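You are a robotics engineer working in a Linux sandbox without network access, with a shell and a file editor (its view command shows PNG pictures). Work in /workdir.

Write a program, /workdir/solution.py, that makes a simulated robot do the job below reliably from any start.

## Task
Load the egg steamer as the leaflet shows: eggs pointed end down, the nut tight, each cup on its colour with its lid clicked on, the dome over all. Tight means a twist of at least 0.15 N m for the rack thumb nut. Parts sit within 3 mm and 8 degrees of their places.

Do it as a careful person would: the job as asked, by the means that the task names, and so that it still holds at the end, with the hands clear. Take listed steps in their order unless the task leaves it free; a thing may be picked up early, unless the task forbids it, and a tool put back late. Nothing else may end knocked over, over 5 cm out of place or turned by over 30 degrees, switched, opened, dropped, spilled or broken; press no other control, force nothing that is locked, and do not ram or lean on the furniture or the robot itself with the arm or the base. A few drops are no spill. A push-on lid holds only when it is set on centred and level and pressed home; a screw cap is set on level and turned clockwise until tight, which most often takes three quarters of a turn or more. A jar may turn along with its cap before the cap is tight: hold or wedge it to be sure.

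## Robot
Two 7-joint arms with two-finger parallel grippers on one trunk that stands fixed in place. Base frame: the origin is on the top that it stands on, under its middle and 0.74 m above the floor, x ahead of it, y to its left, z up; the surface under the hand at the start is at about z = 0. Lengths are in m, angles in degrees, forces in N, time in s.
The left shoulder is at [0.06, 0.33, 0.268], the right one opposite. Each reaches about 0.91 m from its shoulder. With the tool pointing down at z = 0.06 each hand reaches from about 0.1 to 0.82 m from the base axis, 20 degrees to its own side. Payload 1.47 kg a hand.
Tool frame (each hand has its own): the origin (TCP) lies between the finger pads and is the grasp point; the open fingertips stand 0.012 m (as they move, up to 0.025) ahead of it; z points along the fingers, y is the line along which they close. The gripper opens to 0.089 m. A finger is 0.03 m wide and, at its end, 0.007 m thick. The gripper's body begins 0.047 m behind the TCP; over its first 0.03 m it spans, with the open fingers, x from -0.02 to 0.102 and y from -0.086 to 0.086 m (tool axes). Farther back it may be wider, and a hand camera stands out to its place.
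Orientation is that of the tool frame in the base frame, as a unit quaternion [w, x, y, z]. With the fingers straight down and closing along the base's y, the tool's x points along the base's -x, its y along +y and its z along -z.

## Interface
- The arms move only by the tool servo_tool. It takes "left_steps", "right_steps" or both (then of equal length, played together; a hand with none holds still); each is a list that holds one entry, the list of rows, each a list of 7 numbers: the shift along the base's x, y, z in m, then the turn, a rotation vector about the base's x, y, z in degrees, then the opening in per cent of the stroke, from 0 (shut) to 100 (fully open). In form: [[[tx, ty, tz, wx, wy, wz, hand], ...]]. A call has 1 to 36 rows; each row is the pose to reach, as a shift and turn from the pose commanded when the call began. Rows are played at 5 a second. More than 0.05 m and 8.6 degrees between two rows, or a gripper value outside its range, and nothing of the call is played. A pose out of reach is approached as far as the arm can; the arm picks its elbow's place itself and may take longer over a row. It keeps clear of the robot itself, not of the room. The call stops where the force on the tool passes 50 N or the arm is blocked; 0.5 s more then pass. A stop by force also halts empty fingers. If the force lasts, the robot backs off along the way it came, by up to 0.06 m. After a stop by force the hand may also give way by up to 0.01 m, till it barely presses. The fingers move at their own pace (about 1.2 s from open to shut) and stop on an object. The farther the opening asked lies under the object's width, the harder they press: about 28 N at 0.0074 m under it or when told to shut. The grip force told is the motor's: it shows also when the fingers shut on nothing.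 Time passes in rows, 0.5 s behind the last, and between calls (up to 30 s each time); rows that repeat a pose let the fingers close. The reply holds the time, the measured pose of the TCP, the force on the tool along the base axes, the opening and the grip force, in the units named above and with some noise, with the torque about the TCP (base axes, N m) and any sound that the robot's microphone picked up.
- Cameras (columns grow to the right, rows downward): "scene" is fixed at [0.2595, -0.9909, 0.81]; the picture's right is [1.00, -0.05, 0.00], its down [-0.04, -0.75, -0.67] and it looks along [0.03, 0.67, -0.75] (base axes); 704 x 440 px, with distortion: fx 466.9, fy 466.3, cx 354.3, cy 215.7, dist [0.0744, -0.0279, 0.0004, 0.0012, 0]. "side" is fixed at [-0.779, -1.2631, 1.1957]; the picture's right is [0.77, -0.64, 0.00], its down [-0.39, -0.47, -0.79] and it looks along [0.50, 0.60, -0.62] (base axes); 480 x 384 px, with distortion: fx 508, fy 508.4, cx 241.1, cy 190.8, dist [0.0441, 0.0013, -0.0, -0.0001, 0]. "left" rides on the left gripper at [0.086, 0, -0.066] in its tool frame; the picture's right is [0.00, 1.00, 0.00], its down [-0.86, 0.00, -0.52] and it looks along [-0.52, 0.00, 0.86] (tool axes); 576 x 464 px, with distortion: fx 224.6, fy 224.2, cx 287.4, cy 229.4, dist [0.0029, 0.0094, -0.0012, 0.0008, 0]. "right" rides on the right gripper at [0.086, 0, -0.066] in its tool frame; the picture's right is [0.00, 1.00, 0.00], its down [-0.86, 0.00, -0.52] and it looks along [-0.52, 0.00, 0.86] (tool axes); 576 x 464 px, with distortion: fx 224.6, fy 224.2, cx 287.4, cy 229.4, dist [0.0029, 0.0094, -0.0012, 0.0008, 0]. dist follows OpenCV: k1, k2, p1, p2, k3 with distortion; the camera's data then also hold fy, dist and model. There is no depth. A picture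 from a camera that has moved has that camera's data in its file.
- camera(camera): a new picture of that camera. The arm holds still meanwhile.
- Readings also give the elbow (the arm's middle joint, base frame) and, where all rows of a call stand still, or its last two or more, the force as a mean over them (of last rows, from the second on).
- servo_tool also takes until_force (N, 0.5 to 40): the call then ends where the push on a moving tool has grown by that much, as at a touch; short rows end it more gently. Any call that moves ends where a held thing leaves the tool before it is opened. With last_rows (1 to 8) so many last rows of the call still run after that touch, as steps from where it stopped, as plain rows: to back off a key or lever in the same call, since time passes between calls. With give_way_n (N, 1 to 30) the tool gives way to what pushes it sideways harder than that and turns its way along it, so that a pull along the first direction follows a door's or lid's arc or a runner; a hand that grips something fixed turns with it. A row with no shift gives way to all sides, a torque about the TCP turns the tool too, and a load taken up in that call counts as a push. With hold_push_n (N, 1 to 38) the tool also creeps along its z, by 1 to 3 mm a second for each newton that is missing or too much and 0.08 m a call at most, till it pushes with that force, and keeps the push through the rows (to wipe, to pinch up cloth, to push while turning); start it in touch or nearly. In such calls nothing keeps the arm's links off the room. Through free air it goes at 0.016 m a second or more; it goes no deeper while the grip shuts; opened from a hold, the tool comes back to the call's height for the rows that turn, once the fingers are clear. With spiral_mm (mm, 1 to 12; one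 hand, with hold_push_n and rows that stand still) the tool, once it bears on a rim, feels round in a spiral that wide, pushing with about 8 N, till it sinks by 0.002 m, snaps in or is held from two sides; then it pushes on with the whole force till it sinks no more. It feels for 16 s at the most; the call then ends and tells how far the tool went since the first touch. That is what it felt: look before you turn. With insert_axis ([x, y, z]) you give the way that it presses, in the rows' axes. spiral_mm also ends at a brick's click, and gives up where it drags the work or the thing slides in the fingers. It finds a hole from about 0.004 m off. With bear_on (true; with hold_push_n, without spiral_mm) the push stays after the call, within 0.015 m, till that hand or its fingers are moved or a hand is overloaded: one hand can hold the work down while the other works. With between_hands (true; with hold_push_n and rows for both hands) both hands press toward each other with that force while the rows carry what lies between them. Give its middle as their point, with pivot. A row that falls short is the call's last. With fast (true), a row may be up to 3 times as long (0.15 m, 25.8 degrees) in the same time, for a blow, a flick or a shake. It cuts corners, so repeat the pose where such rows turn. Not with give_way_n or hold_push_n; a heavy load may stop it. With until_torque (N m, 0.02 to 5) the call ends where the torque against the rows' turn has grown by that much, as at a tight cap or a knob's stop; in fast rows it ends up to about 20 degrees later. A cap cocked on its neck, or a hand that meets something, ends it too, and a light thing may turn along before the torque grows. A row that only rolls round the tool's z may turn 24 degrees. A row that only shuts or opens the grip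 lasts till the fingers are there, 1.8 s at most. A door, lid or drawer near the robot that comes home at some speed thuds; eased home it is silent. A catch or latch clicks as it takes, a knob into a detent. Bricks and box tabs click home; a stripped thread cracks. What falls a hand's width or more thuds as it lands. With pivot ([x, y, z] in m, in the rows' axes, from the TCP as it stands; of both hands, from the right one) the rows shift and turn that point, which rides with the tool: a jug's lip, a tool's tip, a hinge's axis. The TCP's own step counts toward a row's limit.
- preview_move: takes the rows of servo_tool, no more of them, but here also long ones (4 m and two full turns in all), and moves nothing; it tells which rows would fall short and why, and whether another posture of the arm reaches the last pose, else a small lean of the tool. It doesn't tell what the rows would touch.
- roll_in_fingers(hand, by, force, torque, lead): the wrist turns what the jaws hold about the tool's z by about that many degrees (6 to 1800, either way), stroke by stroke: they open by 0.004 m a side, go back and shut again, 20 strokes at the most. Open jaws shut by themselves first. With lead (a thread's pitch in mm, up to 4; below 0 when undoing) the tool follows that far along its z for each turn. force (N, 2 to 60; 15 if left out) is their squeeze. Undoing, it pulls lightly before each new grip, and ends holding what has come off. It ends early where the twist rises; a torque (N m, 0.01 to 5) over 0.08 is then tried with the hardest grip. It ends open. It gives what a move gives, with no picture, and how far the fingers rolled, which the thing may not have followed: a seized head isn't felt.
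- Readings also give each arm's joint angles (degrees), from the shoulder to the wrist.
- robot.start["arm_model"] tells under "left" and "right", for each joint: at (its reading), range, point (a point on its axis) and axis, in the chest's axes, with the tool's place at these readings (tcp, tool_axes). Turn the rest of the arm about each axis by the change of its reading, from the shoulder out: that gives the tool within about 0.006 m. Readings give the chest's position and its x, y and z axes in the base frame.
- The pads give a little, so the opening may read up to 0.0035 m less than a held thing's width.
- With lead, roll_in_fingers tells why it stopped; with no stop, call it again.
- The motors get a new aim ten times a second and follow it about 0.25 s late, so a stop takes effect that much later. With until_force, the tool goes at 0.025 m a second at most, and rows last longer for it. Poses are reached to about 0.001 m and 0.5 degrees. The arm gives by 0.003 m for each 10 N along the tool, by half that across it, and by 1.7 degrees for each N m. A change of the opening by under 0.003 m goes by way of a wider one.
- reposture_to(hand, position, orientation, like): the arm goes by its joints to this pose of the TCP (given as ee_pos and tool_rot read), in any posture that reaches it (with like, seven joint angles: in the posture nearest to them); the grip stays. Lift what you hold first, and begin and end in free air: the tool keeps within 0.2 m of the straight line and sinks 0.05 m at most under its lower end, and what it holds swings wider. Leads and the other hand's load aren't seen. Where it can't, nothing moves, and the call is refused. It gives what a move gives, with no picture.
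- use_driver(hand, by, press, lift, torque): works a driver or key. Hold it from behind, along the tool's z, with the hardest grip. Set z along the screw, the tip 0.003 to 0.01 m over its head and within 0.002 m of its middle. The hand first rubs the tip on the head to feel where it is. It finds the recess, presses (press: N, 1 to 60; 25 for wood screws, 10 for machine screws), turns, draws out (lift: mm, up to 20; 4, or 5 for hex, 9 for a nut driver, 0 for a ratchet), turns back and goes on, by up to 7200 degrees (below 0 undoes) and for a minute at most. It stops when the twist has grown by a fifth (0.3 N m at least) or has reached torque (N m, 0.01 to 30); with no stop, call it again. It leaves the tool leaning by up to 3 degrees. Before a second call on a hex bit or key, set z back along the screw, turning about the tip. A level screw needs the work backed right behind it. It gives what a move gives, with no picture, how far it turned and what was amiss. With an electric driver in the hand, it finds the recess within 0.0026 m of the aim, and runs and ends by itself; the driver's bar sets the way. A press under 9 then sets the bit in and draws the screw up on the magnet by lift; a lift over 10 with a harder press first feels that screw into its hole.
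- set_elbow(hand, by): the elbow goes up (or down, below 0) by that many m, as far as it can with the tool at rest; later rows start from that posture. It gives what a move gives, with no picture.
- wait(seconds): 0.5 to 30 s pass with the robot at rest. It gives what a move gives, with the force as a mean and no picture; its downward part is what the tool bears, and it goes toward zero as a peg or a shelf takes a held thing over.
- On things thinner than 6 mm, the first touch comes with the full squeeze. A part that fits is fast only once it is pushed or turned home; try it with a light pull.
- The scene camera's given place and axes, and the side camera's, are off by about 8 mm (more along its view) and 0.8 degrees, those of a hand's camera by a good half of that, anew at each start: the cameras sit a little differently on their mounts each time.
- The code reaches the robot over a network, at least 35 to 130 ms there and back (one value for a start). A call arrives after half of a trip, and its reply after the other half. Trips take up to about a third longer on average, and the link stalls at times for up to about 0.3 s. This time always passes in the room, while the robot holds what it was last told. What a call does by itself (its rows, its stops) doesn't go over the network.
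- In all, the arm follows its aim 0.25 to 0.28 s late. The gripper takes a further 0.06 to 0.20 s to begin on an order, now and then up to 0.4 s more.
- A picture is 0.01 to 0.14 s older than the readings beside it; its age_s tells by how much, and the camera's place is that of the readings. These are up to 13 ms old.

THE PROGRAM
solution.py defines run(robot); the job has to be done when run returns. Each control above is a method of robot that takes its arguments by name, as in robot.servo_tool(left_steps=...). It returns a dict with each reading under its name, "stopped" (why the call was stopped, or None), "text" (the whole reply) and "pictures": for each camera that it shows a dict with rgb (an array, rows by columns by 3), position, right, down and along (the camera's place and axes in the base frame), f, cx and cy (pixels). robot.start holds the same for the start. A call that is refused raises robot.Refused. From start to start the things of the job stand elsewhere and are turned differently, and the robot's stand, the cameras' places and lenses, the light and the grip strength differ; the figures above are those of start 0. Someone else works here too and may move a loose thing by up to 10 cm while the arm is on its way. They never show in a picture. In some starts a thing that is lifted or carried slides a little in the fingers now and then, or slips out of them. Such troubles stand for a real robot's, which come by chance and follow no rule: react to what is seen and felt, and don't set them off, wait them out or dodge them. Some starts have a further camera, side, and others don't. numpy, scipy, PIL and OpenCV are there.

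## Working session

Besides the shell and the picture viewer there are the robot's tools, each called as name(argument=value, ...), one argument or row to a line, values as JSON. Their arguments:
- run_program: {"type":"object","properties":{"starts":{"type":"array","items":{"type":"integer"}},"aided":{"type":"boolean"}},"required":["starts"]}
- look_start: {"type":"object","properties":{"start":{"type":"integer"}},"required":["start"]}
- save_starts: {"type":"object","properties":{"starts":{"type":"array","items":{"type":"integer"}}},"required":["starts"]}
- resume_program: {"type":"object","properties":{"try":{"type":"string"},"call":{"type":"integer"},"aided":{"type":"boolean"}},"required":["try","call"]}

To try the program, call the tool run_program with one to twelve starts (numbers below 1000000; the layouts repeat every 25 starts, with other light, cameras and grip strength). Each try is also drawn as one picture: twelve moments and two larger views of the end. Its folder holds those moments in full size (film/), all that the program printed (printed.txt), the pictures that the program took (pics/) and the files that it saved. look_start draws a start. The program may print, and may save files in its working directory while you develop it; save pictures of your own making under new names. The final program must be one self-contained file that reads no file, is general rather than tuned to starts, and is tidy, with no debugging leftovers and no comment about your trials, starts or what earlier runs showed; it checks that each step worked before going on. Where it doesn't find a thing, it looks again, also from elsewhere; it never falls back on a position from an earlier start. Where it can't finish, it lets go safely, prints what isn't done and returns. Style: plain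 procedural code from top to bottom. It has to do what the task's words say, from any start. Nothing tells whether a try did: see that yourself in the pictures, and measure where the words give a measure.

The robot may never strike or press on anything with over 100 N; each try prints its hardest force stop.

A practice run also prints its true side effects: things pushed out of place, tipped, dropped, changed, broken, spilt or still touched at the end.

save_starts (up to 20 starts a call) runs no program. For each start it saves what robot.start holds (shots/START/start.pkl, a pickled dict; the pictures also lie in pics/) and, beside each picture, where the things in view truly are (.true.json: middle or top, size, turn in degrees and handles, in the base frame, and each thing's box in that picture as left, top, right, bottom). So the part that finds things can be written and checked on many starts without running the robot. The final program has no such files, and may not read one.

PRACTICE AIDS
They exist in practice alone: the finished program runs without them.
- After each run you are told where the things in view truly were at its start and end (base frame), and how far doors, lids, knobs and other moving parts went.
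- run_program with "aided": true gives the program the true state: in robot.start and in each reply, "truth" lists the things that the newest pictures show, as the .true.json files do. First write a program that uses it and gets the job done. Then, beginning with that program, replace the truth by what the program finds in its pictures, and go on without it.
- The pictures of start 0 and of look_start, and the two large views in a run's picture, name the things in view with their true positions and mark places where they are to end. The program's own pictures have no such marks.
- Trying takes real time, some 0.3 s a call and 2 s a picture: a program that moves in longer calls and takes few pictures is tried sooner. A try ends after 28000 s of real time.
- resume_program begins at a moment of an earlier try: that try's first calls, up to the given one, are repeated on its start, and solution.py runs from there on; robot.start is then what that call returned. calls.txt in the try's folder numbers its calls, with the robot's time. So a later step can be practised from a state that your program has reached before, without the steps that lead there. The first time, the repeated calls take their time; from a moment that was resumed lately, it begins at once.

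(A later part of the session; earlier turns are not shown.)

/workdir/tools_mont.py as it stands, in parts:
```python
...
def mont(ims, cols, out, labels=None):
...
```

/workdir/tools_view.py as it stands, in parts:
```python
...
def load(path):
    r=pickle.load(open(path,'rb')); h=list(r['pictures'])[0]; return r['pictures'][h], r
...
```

```bash
cd /workdir; ls; cat lib_move.py; ls runs; tail -5 runs/008_start0/calls.txt; ls runs/008_start0 | head -60
```

```text
dev_ba.py
dev_core.py
dev_dims.py
dev_fing.py
dev_sec.py
lib_move.py
pics
runs
shots
solution.py
start0
tmp
tools_mont.py
tools_view.py
import numpy as np, cv2, pickle, time
from scipy.spatial.transform import Rotation as Rot

def quat_R(q):
    return Rot.from_quat([q[1], q[2], q[3], q[0]]).as_matrix()
def Rz(d): return Rot.from_euler('z', d, degrees=True).as_matrix()
def Ry(d): return Rot.from_euler('y', d, degrees=True).as_matrix()
def Rx(d): return Rot.from_euler('x', d, degrees=True).as_matrix()
DOWN = np.diag([-1., 1., -1.])
def ori(yaw=0, lean=0):
    return Rz(yaw) @ Ry(-lean) @ DOWN
SH = {'left': np.array([0.06, 0.33]), 'right': np.array([0.06, -0.33])}
ST = {}
def wrap(a): return (a + 180) % 360 - 180
def init(robot):
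    ST['robot'] = robot; ST['last'] = robot.start
    for h in ('left', 'right'):
        ST[h] = min(100, robot.start[h+'_opening']/0.089*100)
def pose(h):
    r = ST['last']; R = quat_R(r[h + '_tool_rot'])
    yaw = np.degrees(np.arctan2(-R[0, 1], R[1, 1]))
    lean = np.degrees(np.arctan2(-R[2, 0], -R[2, 2]))
    return np.array(r[h + '_ee_pos']), R, yaw, lean
def polar(h, p, yaw, lean, twist=None):
    d = p[:2] - SH[h]; head = np.degrees(np.arctan2(d[1], d[0]))
    t = wrap(yaw - head - 180)
    return np.array([np.hypot(*d), head, p[2], t, lean])
def twist_now(h):
    p, R, yaw, lean = pose(h)
    c = polar(h, p, yaw, lean)
    j7 = ST['last'][h + '_joint angles'][6] * (-1 if h == 'left' else 1)
    # twist is about -j7
    c[3] = -j7 + wrap(c[3] + j7)
    return c
def play(h, poses, g=None, hold=0, **kw):
    robot = ST['robot']
    g = ST[h] if g is None else g
    ST[h] = g
    poses = list(poses) + [poses[-1]] * hold
    while poses:
        p0, R0, _, _ = pose(h)
        rows = []
        for p, R in poses[:36]:
            w = Rot.from_matrix(R @ R0.T).as_rotvec(degrees=True)
            if np.linalg.norm(w) > 150: break
            rows.append([float(x) for x in [*(p - p0), *w, g]])
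        poses = poses[len(rows):]
        r = ST['last'] = robot.servo_tool(**{h + '_steps': [rows]}, **kw)
        if r['stopped']:
            log('STOP', h, r['stopped']); break
    return r
def go(h, p, yaw, lean=0, g=None, hold=0, **kw):
    a = twist_now(h); b = polar(h, np.array(p, float), yaw, lean)
    d = b - a
    n = int(np.ceil(max(1e-3, np.linalg.norm([d[0], d[2], np.radians(d[1]) * max(a[0], b[0])]) / 0.04, np.hypot(d[1] + d[3], 1.4 * d[4]) / 7)))
    poses = []
    for k in range(1, n + 1):
        c = a + d * k / n
        poses.append((np.array([*(SH[h] + c[0] * np.array([np.cos(np.radians(c[1])), np.sin(np.radians(c[1]))])), c[2]]), ori(c[1] + c[3] + 180, c[4])))
    r = play(h, poses, g, hold, **kw)
    p1, R1, _, _ = pose(h)
    log('go', h, np.round(p, 3), round(yaw), lean, 'err', np.round((p1 - p) * 1000, 1), np.round(Rot.from_matrix(R1 @ ori(yaw, lean).T).as_rotvec(degrees=True), 1), 'tw', round(b[3]), r[h + '_joint angles'])
    return r
def snap(h, name):
    r = ST['robot'].camera(camera=h); r['reading'] = ST['last']
    pickle.dump(r, open(name + '.pkl', 'wb'))
    return r
CAMOFF = np.array([0.086, 0, -0.066]); CAMDIR = np.array([-0.5173, 0, 0.8558])
def aim(h, target, dist, yaw, lean, name, g=None):
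    R = ori(yaw, lean)
    p = np.array(target) - R @ CAMDIR * dist - R @ CAMOFF
    go(h, p, yaw, lean, g, hold=1)
    return snap(h, name)

def log(*a):
    with open('log.txt', 'a') as f: print(*a, file=f)
def tell(h, tag):
    r = ST['last']
    extra = [l for l in r['text'].split('\n') if not l.startswith(('left', 'right', 'chest', 'clock', 'head'))]
    log('  ', tag, r['clock'], r[h + '_ee_pos'], 'F', r[h + '_ft_force'], 'M', r[h + '_moment'], 'open', r[h + '_opening'], r[h + '_gripper_force'], extra)
def line(h, p, R=None, step=0.02, g=None, hold=0, **kw):
    p0, R0, _, _ = pose(h); p = np.array(p, float)
    R = R0 if R is None else R
    n = int(np.ceil(max(1e-6, np.linalg.norm(p - p0)) / step))
    return play(h, [(p0 + (p - p0) * k / n, R) for k in range(1, n + 1)], g, hold, **kw)
def settle(h, p, R):
    for k in range(3):
        e = pose(h)[0] - p
        if np.linalg.norm(e) < 0.0004: break
        line(h, p, R)
    log('   settle', k, np.round((pose(h)[0] - p) * 1000, 1))
def grip(h, w):
    g = float(np.clip(w / 0.0889 * 100, 0, 100)); ST[h] = g
    ST['last'] = ST['robot'].servo_tool(**{h + '_steps': [[[0, 0, 0, 0, 0, 0, g]]]})
    tell(h, 'grip %.4f' % w)
def truth(r, name):
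    log('   truth', [(t['centre'], t['yaw'], t['tilt']) for t in r['truth'] if name in t['name']])
def pick(h, xy, z, yaw, w, sq, name, zs, lean=0):
    R = ori(yaw, lean); p = np.array([*xy, z])
    go(h, [*xy, zs], yaw, lean, (w + 0.008) / 0.0889 * 100)
    line(h, p + [0, 0, 0.04], R); settle(h, p + [0, 0, 0.04], R); truth(snap(h, name + '_pre'), name[:3])
    line(h, p, R, 0.005, until_force=6); tell(h, 'down'); settle(h, p, R)
    grip(h, w - sq)
    line(h, [*xy, zs], R); tell(h, 'lifted')
def put(h, xy, z, drop, yaw, w, name, zs, lean=0, force=6, release=True):
    R = ori(yaw, lean); p = np.array([*xy, z])
    go(h, [*xy, zs], yaw, lean)
    line(h, p + [0, 0, drop], R); settle(h, p + [0, 0, drop], R); truth(snap(h, name + '_over'), name[:3])
    line(h, p - [0, 0, 0.005], R, 0.0015, until_force=force); tell(h, 'put %.4f' % z)
    if release:
        grip(h, w + 0.008)
        line(h, [*xy, z + 0.05], R); tell(h, 'up'); truth(snap(h, name + '_post'), name[:3])
        line(h, [*xy, zs], R)
B = np.array([0.3200, -0.2093]); BA = -80
def at(r, a): return B + r * np.array([np.cos(np.radians(BA + a)), np.sin(np.radians(BA + a))])
003_start0
004_start2
005_start0
006_start0
007_start0
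008_start0
176 230.7 s servo_tool
177 232.0 s servo_tool
178 232.1 s camera
179 233.1 s servo_tool
180 235.7 s servo_tool
calls.txt
egg0_over.pkl
egg0_post.pkl
egg0_pre.pkl
egg1_over.pkl
egg1_post.pkl
egg1_pre.pkl
egg2_over.pkl
egg2_post.pkl
egg2_pre.pkl
egg3_over.pkl
egg3_post.pkl
egg3_pre.pkl
egg4_over.pkl
egg4_post.pkl
egg4_pre.pkl
egg5_over.pkl
egg5_post.pkl
egg5_pre.pkl
film
film.png
log.txt
pics
post_over.pkl
post_post.pkl
post_pre.pkl
printed.txt
rack_held.pkl
rack_over.pkl
rack_post.pkl
rack_pre.pkl
solution.py
```

```bash
cd /workdir; cat dev_core.py; cat dev_dims.py; cat dev_ba.py; cat tools_mont.py tools_view.py; sed -n '/^def run/,$p' solution.py
```

```text
import numpy as np, cv2, pickle, glob
from scipy.spatial.transform import Rotation as Rot
from scipy.optimize import least_squares
from tools_mont import mont
np.set_printoptions(precision=4,suppress=True,linewidth=160)
def Rz(d):
    c,s=np.cos(np.radians(d)),np.sin(np.radians(d)); return np.array([[c,-s,0],[s,c,0],[0,0,1.]])
def loadv(path):
    r=pickle.load(open(path,'rb')); h=list(r['pictures'])[0]; p=dict(r['pictures'][h]); p['hand']=h; p['reading']=r.get('reading'); p['name']=path.split('/')[-1][:-4]
    p['img']=cv2.GaussianBlur(p['rgb'].astype(np.float32),(0,0),0.6)
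    R=np.array([p['right'],p['down'],p['along']]).T; u,s,vt=np.linalg.svd(R); p['R0']=u@vt
    return p
def cam(v,he):
    return v['position']+v['R0']@he[:3], v['R0']@cv2.Rodrigues(np.array(he[3:6],float))[0]
def proj(v,he,P):
    c,R=cam(v,he); Q=(P-c)@R; x=Q[...,0]/Q[...,2]; y=Q[...,1]/Q[...,2]
    k1,k2,p1,p2,k3=v['dist']; r2=x*x+y*y; d=1+r2*(k1+r2*(k2+r2*k3))
    s=1+(he[6] if len(he)>6 else 0)
    return np.stack([v['cx']+s*v['f']*(x*d+2*p1*x*y+p2*(r2+2*x*x)), v['cy']+s*v['fy']*(y*d+p1*(r2+2*y*y)+2*p2*x*y)],-1)
def samp(img,uv):
    sh=uv.shape[:-1]; uv=uv.reshape(-1,sh[-1],2).astype(np.float32)
    o=cv2.remap(img,uv[...,0],uv[...,1],cv2.INTER_CUBIC,borderMode=cv2.BORDER_REPLICATE)
    return o.reshape(*sh,-1)
def top(v,he,c,z,half,res,yaw=0):
    g=np.arange(-half,half,res); X,Y=np.meshgrid(g,-g)
    P=np.stack([X,Y,X*0],-1)@Rz(yaw).T+[c[0],c[1],z]
    return np.clip(samp(v['rgb'].astype(np.float32),proj(v,he,P)),0,255).astype(np.uint8)[...,::-1].copy()
def circ(r,z,n=48,c=(0,0)):
    a=np.arange(n)*2*np.pi/n
    return np.stack([c[0]+r*np.cos(a),c[1]+r*np.sin(a),a*0+z],-1), np.stack([-np.sin(a),np.cos(a),a*0],-1)
def seg(a,b,n=6):
    a=np.array(a,float);b=np.array(b,float); t=(np.arange(n)+.5)/n*0.8+0.1
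    return a+t[:,None]*(b-a), np.tile((b-a)/np.linalg.norm(b-a),(n,1))
def edges(v,he,P,T,w,chan=None):
    uv=proj(v,he,P); t=proj(v,he,P+T*1e-4)-uv; t/=np.linalg.norm(t,axis=1)[:,None]+1e-12
    n=np.stack([t[:,1],-t[:,0]],-1); s=np.arange(-w-1,w+1.01,0.25)
    pr=sum(samp(v['img'],uv[:,None]+n[:,None]*s[None,:,None]+k*t[:,None]) for k in(-1,0,1))/3
    d=pr[:,4:]-pr[:,:-4]; s=s[2:-2]
    m=np.linalg.norm(d,axis=2) if chan is None else np.einsum('nsc,nc->ns',d,chan)
    pk=(m[:,1:-1]>=m[:,:-2])&(m[:,1:-1]>m[:,2:])
    sc=np.where(pk,m[:,1:-1]*np.exp(-0.5*(s[1:-1]/w)**2),0)
    k=sc.argmax(1)+1; i=np.arange(len(P)); a,b,c=m[i,k-1],m[i,k],m[i,k+1]
    off=s[k]+0.25*np.clip(0.5*(a-c)/(a-2*b+c-1e-9),-1,1)
    ok=(sc.max(1)>3)&(uv[:,0]>5)&(uv[:,0]<570)&(uv[:,1]>5)&(uv[:,1]<380)
    return uv+n*off[:,None],n,ok,b
def overlay(v,he,P,zoom=4,pts=None,gamma=1.):
    uv=proj(v,he,P); lo=np.maximum(uv.min(0)-8,0).astype(int); hi=np.minimum(uv.max(0)+8,[576,464]).astype(int)
    im=(255*(v['rgb'][lo[1]:hi[1],lo[0]:hi[0],::-1]/255.)**gamma).astype(np.uint8)
    im=cv2.resize(im,None,fx=zoom,fy=zoom,interpolation=cv2.INTER_CUBIC)
    for q in uv: cv2.circle(im,tuple(np.round(((q-lo+.5)*zoom-.5)*16).astype(int)),16,(255,0,255),-1,cv2.LINE_AA,4)
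    if pts is not None:
        for q in pts: cv2.circle(im,tuple(np.round(((q-lo+.5)*zoom-.5)*16).astype(int)),12,(0,255,255),-1,cv2.LINE_AA,4)
    return im
from dev_core import *
import sys
X0=pickle.load(open('tmp/X.pkl','rb'))
def HE(h):
    h=h[0].upper(); e=np.array([X0[h+k] for k in('tx','ty','tz','rx','ry','rz')]); e[:3]+=0.0006*np.array([0,-0.517,0.856]); return e
d='runs/007_start0/'
def ring(C,r,z,side='all',n=48):
    P,T=circ(r,z,n); s=(P[:,:2]*(C-P)[:,:2]).sum(1)/r/np.abs(C[2]-z)
    return P,T,{'all':s>-99,'near':s>0.06,'far':s<-0.0}[side]
def wall(C,r,z0,z1,n=6):
    D=np.hypot(C[0],C[1]); az=np.arctan2(C[1],C[0]); ph=np.arccos(min(r/D,1))
    L=[seg((r*np.cos(az+s*ph),r*np.sin(az+s*ph),z0),(r*np.cos(az+s*ph),r*np.sin(az+s*ph),z1),n) for s in(-1,1)]
    return np.concatenate([l[0] for l in L]),np.concatenate([l[1] for l in L]),np.full(2*n,D>r*1.3)
def body(C,r,z,n=48):
    D=np.hypot(C[0],C[1]); az=np.arctan2(C[1],C[0]); dr=np.gradient(r,z); g=r-dr*(z-C[2])
    ph=np.arange(n)*2*np.pi/n; zz=np.interp(-D*np.cos(ph),-g,z); rr=np.interp(zz,z,r); dd=np.interp(zz,z,dr)
    P=np.stack([rr*np.cos(az+ph),rr*np.sin(az+ph),zz],-1); N=np.stack([np.cos(az+ph),np.sin(az+ph),-dd],-1)
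    T=np.cross(C-P,N); return P,T/np.linalg.norm(T,axis=1)[:,None],zz>0.022
def box(C,hx,hy,z0,z1,top='all',bottom=True):
    c=[(-hx,-hy),(hx,-hy),(hx,hy),(-hx,hy)]; vis=[C[1]<-hy,C[0]>hx,C[1]>hy,C[0]<-hx]; L=[]
    for k in range(4):
        a,b=c[k],c[(k+1)%4]
        if top: L.append((*seg((*a,z1),(*b,z1)),np.full(6,top=='all' or not vis[k])))
        if bottom: L.append((*seg((*a,z0),(*b,z0)),np.full(6,vis[k])))
        L.append((*seg((*a,z0),(*a,z1)),np.full(6,vis[k]!=vis[k-1])))
    return [np.concatenate([l[i] for l in L]) for i in range(3)]
def fitdims(names,X,model,stages,out=None,zoom=4,gamma=1,show=None,cols=4):
    V=[loadv(d+n+'.pkl') for n in names]
    def mod(X,v):
        R=Rz(X.get('a',0)); t=np.array([X['x'],X['y'],0]); C=(cam(v,HE(v['hand']))[0]-t)@R
        L=model(X,C); return np.concatenate([l[0] for l in L])@R.T+t,np.concatenate([l[1] for l in L])@R.T,np.concatenate([l[2] for l in L])
    for free,w in stages:
        free=free.split() if free else list(X)
        M=[]
        for v in V:
            P,T,vis=mod(X,v); q,n,ok,b=edges(v,HE(v['hand']),P,T,w); M.append((q,n,ok&vis))
        def res(x):
            Y=dict(X,**dict(zip(free,x)))
            return np.concatenate([((proj(v,HE(v['hand']),mod(Y,v)[0][ok])-q[ok])*n[ok]).sum(1) for v,(q,n,ok) in zip(V,M)])
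        s=least_squares(res,[X[k] for k in free],loss='cauchy',f_scale=max(.3,w/5),x_scale='jac',max_nfev=8); X=dict(X,**dict(zip(free,s.x)))
    print({k:round(float(v),5) for k,v in X.items()},np.median(np.abs(s.fun)).round(2))
    ims=[overlay(v,HE(v['hand']),mod(X,v)[0][mod(X,v)[2]],zoom,gamma=gamma) for v,m in zip(V,M)]
    return X,ims
if __name__=='__main__':
    S=[('x y',5),('x y',3),('',3),('',2),('',1.5),('',1.5)]
    A=[]
    X,ims=fitdims(['Lnu0','Lnu1','Lpo0'],dict(x=.203,y=.199,r=.013,h=.018,z0=0),lambda X,C:[ring(C,X['r'],X['h']),ring(C,X['r'],X['z0'],'near'),wall(C,X['r'],0,X['h'])],S,zoom=6); A+=ims[:2]
    X,ims=fitdims([f'Rcu{k}' for k in range(4)],dict(x=.236,y=-.449,r=.023,h=.03,r0=.023,ri=.021),lambda X,C:[ring(C,X['r'],X['h'],'far'),ring(C,X['ri'],X['h'],'near'),ring(C,X['r0'],0,'near'),wall(C,X['r'],0,X['h'])],S); A+=ims[:2]
    X,ims=fitdims([f'Rli{k}' for k in range(3)],dict(x=.246,y=-.61,r=.026,h=.01,z0=0),lambda X,C:[ring(C,X['r'],X['h']),ring(C,X['r'],X['z0'],'near')],[('x y',15),('x y',8)]+S); A+=ims[:2]
    def egg(X,C):
        t=np.linspace(-.995,.995,200); return [body(C,X['r']*np.sqrt(1-t*t)*(1+X['k']*t),X['z']+X['h']*t)]
    X,ims=fitdims([f'Leg{k}' for k in range(4)],dict(x=.221,y=.01,r=.0215,h=.0285,z=.0325,k=.1),egg,S,zoom=3); A+=ims[:3]
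    def post(X,C): return [box(C,X['hx'],X['hy'],0,X['h']),box(C,X['tx'],X['ty'],X['h']+.003,X['th'],top=False,bottom=False),wall(C,X['r'],.069,.08),ring(C,X['r']*.8,X['top'],'far',16)]
    X,ims=fitdims([f'Lpo{k}' for k in range(4)],dict(x=.123,y=.2,a=-76,hx=.013,hy=.0095,h=.048,tx=.008,ty=.0045,th=.06,r=.003,top=.082),post,[('x y a',5),('x y a',3)]+[('x y a hx hy h tx ty r top',w) for w in(3,3,2,1.5)],zoom=3,gamma=.6); A+=ims[1:3]
    def knob(X,C): return [ring(C,X['r'],X['h']),ring(C,X['r'],X['z0'],'near'),ring(C,X['rf'],X['zf'],'near'),ring(C,X['rr'],X['zr'],'near'),ring(C,X['rr'],0,'near')]
    X,ims=fitdims([f'Rdo{k}' for k in range(4)],dict(x=.457,y=-.43,r=.015,h=.149,z0=.137,rf=.017,zf=.125,rr=.084,zr=.008),knob,S,zoom=2); A+=ims[1:2]
    mont(A,6,'tmp/m0.png')
from dev_core import *
import sys
d='runs/007_start0/'
def hubedges(hx,hy,z):
    L=[seg((-hx,-hy,z),(hx,-hy,z)),seg((hx,-hy,z),(hx,hy,z)),seg((hx,hy,z),(-hx,hy,z)),seg((-hx,hy,z),(-hx,-hy,z))]
    return np.concatenate([l[0] for l in L]),np.concatenate([l[1] for l in L])
X=dict(Ltx=0,Lty=0,Ltz=0.005,Lrx=0,Lry=0,Lrz=0,Ls=0,Rtx=0,Rty=-0.003,Rtz=-0.005,Rrx=0,Rry=0,Rrz=0,Rs=0,
 crx=.36,cry=.268,cra=-119,erx=.398,ery=.052,era=-58,
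 crR=.052,crro=.0285,crz=.01,crri=.024,crzi=.003,crp=.077,crpz=.003,crhx=.013,crhy=.0095,crhz=.02,
 erR=.054,erro=.022,erz=.02,erp=.078,erpz=.003,erhx=.013,erhy=.0095,erhz=.02)
def he(X,h): h=h[0].upper(); return np.array([X[h+k] for k in('tx','ty','tz','rx','ry','rz','s')])
def model(X,o):
    L=[]
    if o=='cr':
        for k in range(4):
            c=X['crR']*np.array([np.cos(np.radians(45+90*k)),np.sin(np.radians(45+90*k))])
            L.append((*circ(X['crro'],X['crz'],32,c),'far')); L.append((*circ(X['crri'],X['crzi'],32,c),'far'))
        L.append((*circ(X['crp'],X['crpz'],64),'plate')); L.append((*hubedges(X['crhx'],X['crhy'],X['crhz']),'hub'))
    else:
        for k in range(6):
            c=X['erR']*np.array([np.cos(np.radians(60*k)),np.sin(np.radians(60*k))])
            L.append((*circ(X['erro'],X['erz'],32,c),'all'))
        L.append((*circ(X['erp'],X['erpz'],64),'plate')); L.append((*hubedges(X['erhx'],X['erhy'],X['erhz']),'hub'))
    R=Rz(X[o+'a']); P=np.concatenate([l[0] for l in L])@R.T+[X[o+'x'],X[o+'y'],0]; T=np.concatenate([l[1] for l in L])@R.T
    return P,T,np.concatenate([[l[2]]*len(l[0]) for l in L])
def visible(v,X,o,P,T,kind):
    c,_=cam(v,he(X,v['hand'])); N=np.stack([T[:,1],-T[:,0]],-1); d=c-P; s=(N*d[:,:2]).sum(1)/d[:,2]
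    ok=np.where(kind=='far',s<0.05,True)
    R=Rz(X[o+'a'])
    for zz in np.linspace(0.003,0.01 if o=='cr' else 0.02,4):
        Q=(P+d*((zz-P[:,2])/d[:,2])[:,None]-[X[o+'x'],X[o+'y'],0])@R
        for k in range(4 if o=='cr' else 6):
            a=np.radians(45+90*k if o=='cr' else 60*k)
            ok&=~((kind=='plate')&(np.hypot(Q[:,0]-X[o+'R']*np.cos(a),Q[:,1]-X[o+'R']*np.sin(a))<X[o+'ro']+.002))
    return ok
V=[(loadv(f),f.split('/')[-1][1:3]) for f in sorted(glob.glob(d+'?[ce]r*.pkl'))]
def solve(X,free,w,fs=0.3):
    M=[]
    for v,o in V:
        P,T,kind=model(X,o); q,n,ok,b=edges(v,he(X,v['hand']),P,T,w); ok&=visible(v,X,o,P,T,kind); M.append((q,n,ok))
    def res(x,split=False):
        Y=dict(X,**dict(zip(free,x))); mm={o:model(Y,o)[0] for o in('cr','er')}
        r=[((proj(v,he(Y,v['hand']),mm[o][ok])-q[ok])*n[ok]).sum(1) for (v,o),(q,n,ok) in zip(V,M)]
        return r if split else np.concatenate(r)
    s=least_squares(res,[X[k] for k in free],loss='cauchy',f_scale=fs,x_scale='jac',max_nfev=8)
    return dict(X,**dict(zip(free,s.x))),res(s.x,True),M
if __name__=='__main__':
    pose=[k for k in X if k[0] in'LR' and k[1]!='s']+['crx','cry','cra','erx','ery','era']
    for w in (8,6,4,3): X,r,M=solve(X,pose,w,w/4)
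    dims=[k for k in X if k not in pose and k not in('Ls','Rs','erz')]
    for w in (2.5,2,1.5,1.5): X,r,M=solve(X,pose+dims,w)
    print({k:round(float(v),5) for k,v in X.items()}); print([(v['name'],round(float(np.median(np.abs(a))),2)) for (v,o),a in zip(V,r)])
    pickle.dump(X,open('tmp/X.pkl','wb'))
    X2,r,M2=solve(X,pose+dims+['Ls','Rs'],1.5); X2,r,M2=solve(X2,pose+dims+['Ls','Rs'],1.5)
    print({k:round(float(v),5) for k,v in X2.items()})
    # per-view pose
    VV=V
    for v,o in VV:
        V=[(v,o)]; Y,r,_=solve(X,[o+'x',o+'y',o+'a'],1.5); print(v['name'],np.round([(Y[o+'x']-X[o+'x'])*1e3,(Y[o+'y']-X[o+'y'])*1e3,Y[o+'a']-X[o+'a']],2),end='; ')
    V=VV
    ims=[]
    for i in (2,6,11,18):
        v,o=V[i]; P,T,k=model(X,o); ims.append(overlay(v,he(X,v['hand']),P[M[i][2]],3))
    mont(ims,2,'tmp/m0.png')
import sys, cv2, numpy as np
def mont(ims, cols, out, labels=None):
    h=max(i.shape[0] for i in ims); w=max(i.shape[1] for i in ims)
    rows=(len(ims)+cols-1)//cols
    M=np.zeros((rows*h,cols*w,3),np.uint8)
    for k,i in enumerate(ims):
        i=i.copy()
        if labels: cv2.putText(i,str(labels[k]),(5,20),0,0.7,(0,255,255),2)
        M[k//cols*h:k//cols*h+i.shape[0],k%cols*w:k%cols*w+i.shape[1]]=i
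    cv2.imwrite(out,M)
import pickle, cv2, numpy as np, glob, sys
from tools_mont import mont
def load(path):
    r=pickle.load(open(path,'rb')); h=list(r['pictures'])[0]; return r['pictures'][h], r
def crops(paths, out, half=80, zoom=3, cols=4, centre=(287,229), gamma=1.0):
    ims=[]
    for p in paths:
        im=load(p)[0]['rgb'][...,::-1]
        x,y=centre
        c=im[max(0,y-half):y+half,max(0,x-half):x+half]
        c=(255*(c/255.)**gamma).astype(np.uint8)
        ims.append(cv2.resize(c,None,fx=zoom,fy=zoom,interpolation=cv2.INTER_CUBIC))
    mont(ims,cols,out,[p.split('/')[-1][:-4] for p in paths])
def run(robot):
    init(robot)
    go('right', [0.25, -0.68, 0.3], 90)
    ST['last'] = robot.set_elbow(hand='right', by=0.3); log(ST['last']['right_joint angles'], ST['last']['stopped']); tell('right', 'elbow')
    pick('left', (0.3976, 0.0522), 0.032, 121.74, 0.019, 0.019, 'rack', 0.13)
    snap('left', 'rack_held')
    put('left', B, 0.072, 0.043, 100, 0.019, 'rack', 0.14)
    eggs = [(0.2214, -0.0479), (0.2214, 0.0101), (0.2224, 0.0681), (0.1634, -0.0469), (0.1634, 0.0111), (0.1644, 0.0691)]
    for k, (e, a, ty) in enumerate(zip(eggs, (0, 60, 300, 120, 240, 180), (190, 70, 130, 130, 70, 190))):
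        pick('left', e, 0.052, 134, 0.0425, 0.003, f'egg{k}', 0.15)
        put('left', at(0.053, a), 0.092, 0.03, ty, 0.0425, f'egg{k}', 0.17, force=3)
    pick('left', (0.1224, 0.1998), 0.052, 104.2, 0.019, 0.019, 'post', 0.18, lean=20)
    put('left', B, 0.112, 0.03, 100, 0.019, 'post', 0.18, lean=20)
    go('left', [0.35, 0.1, 0.25], 100)
```

```bash
cd /workdir; python3 -c "
from tools_view import *
ps=['rack_pre','rack_held','rack_over','rack_post','egg0_pre','egg0_over','egg3_over','egg5_over','egg5_post','post_pre','post_over','post_post']
ims=[load('runs/008_start0/'+p+'.pkl')[0]['rgb'][...,::-1] for p in ps]
mont(ims[:6],3,'tmp/m0.png',ps[:6]); mont(ims[6:],3,'tmp/m1.png',ps[6:])
"; cat shots/0/pics/000_scene.true.json | head -c 3000
```

```text
{"time_s": 0.0, "things": [{"name": "egg steamer base", "centre": [0.32, -0.209, 0.039], "size": [0.18, 0.18, 0.078], "yaw": -80.0, "tilt": 0, "foot_top_z": [0.0, 0.078], "box": [322, 158, 399, 225]}, {"name": "egg rack", "centre": [0.398, 0.052, 0.01], "size": [0.156, 0.156, 0.02], "yaw": -58.0, "tilt": 0, "foot_top_z": [0.0, 0.02], "box": [354, 112, 408, 150]}, {"name": "brown egg", "centre": [0.164, 0.069, 0.032], "size": [0.043, 0.043, 0.057], "yaw": -91.0, "tilt": 0, "foot_top_z": [0.004, 0.061], "box": [288, 112, 305, 128]}, {"name": "brown egg", "centre": [0.163, 0.011, 0.032], "size": [0.043, 0.043, 0.057], "yaw": -91.0, "tilt": 0, "foot_top_z": [0.004, 0.061], "box": [288, 125, 304, 141]}, {"name": "brown egg", "centre": [0.163, -0.047, 0.032], "size": [0.043, 0.043, 0.057], "yaw": -91.0, "tilt": 0, "foot_top_z": [0.004, 0.061], "box": [287, 139, 303, 157]}, {"name": "brown egg", "centre": [0.222, 0.068, 0.032], "size": [0.043, 0.043, 0.057], "yaw": -91.0, "tilt": 0, "foot_top_z": [0.004, 0.061], "box": [310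, 111, 326, 127]}, {"name": "brown egg", "centre": [0.221, 0.01, 0.032], "size": [0.043, 0.043, 0.057], "yaw": -91.0, "tilt": 0, "foot_top_z": [0.004, 0.061], "box": [310, 124, 326, 140]}, {"name": "brown egg", "centre": [0.221, -0.048, 0.032], "size": [0.043, 0.043, 0.057], "yaw": -91.0, "tilt": 0, "foot_top_z": [0.004, 0.061], "box": [310, 138, 326, 157]}, {"name": "tier post", "centre": [0.123, 0.2, 0.041], "size": [0.026, 0.019, 0.082], "yaw": -76.0, "tilt": 0, "foot_top_z": [0.0, 0.082], "box": [279, 79, 289, 107]}, {"name": "cup rack", "centre": [0.36, 0.268, 0.01], "size": [0.154, 0.154, 0.02], "yaw": -119.0, "tilt": 0, "foot_top_z": [0.0, 0.02], "box": [338, 73, 388, 104]}, {"name": "green egg bite cup", "centre": [0.161, -0.291, 0.015], "size": [0.046, 0.046, 0.03], "yaw": -113.0, "tilt": 0, "foot_top_z": [0.0, 0.03], "box": [281, 212, 302, 235]}, {"name": "orange egg bite cup", "centre": [0.19, -0.368, 0.015], "size": [0.046, 0.046, 0.03], "yaw": -117.0, "tilt": 0, "foot_top_z": [0.0, 0.03], "box": [294, 238, 315, 263]}, {"name": "green egg bite cup", "centre": [0.319, -0.392, 0.015], "size": [0.046, 0.046, 0.03], "yaw": -81.0, "tilt": 0, "foot_top_z": [0.0, 0.03], "box": [354, 244, 376, 269]}, {"name": "orange egg bite cup", "centre": [0.236, -0.449, 0.015], "size": [0.046, 0.046, 0.03], "yaw": -91.0, "tilt": 0, "foot_top_z": [0.0, 0.03], "box": [315, 267, 337, 293]}, {"name": "steamer dome", "centre": [0.457, -0.43, 0.075], "size": [0.168, 0.168, 0.149], "yaw": -88.0, "tilt": 0, "foot_top_z": [0.0, 0.149], "box": [392, 209, 483, 308]}, {"name": "rack thumb nut", "centre": [0.203, 0.199, 0.009], "size": [0.026, 0.026, 0.018], "yaw": -102.0, "tilt": 0, "foot_top_z": [0.0, 0.018], "box": [308, 96, 317, 106]}]}
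```

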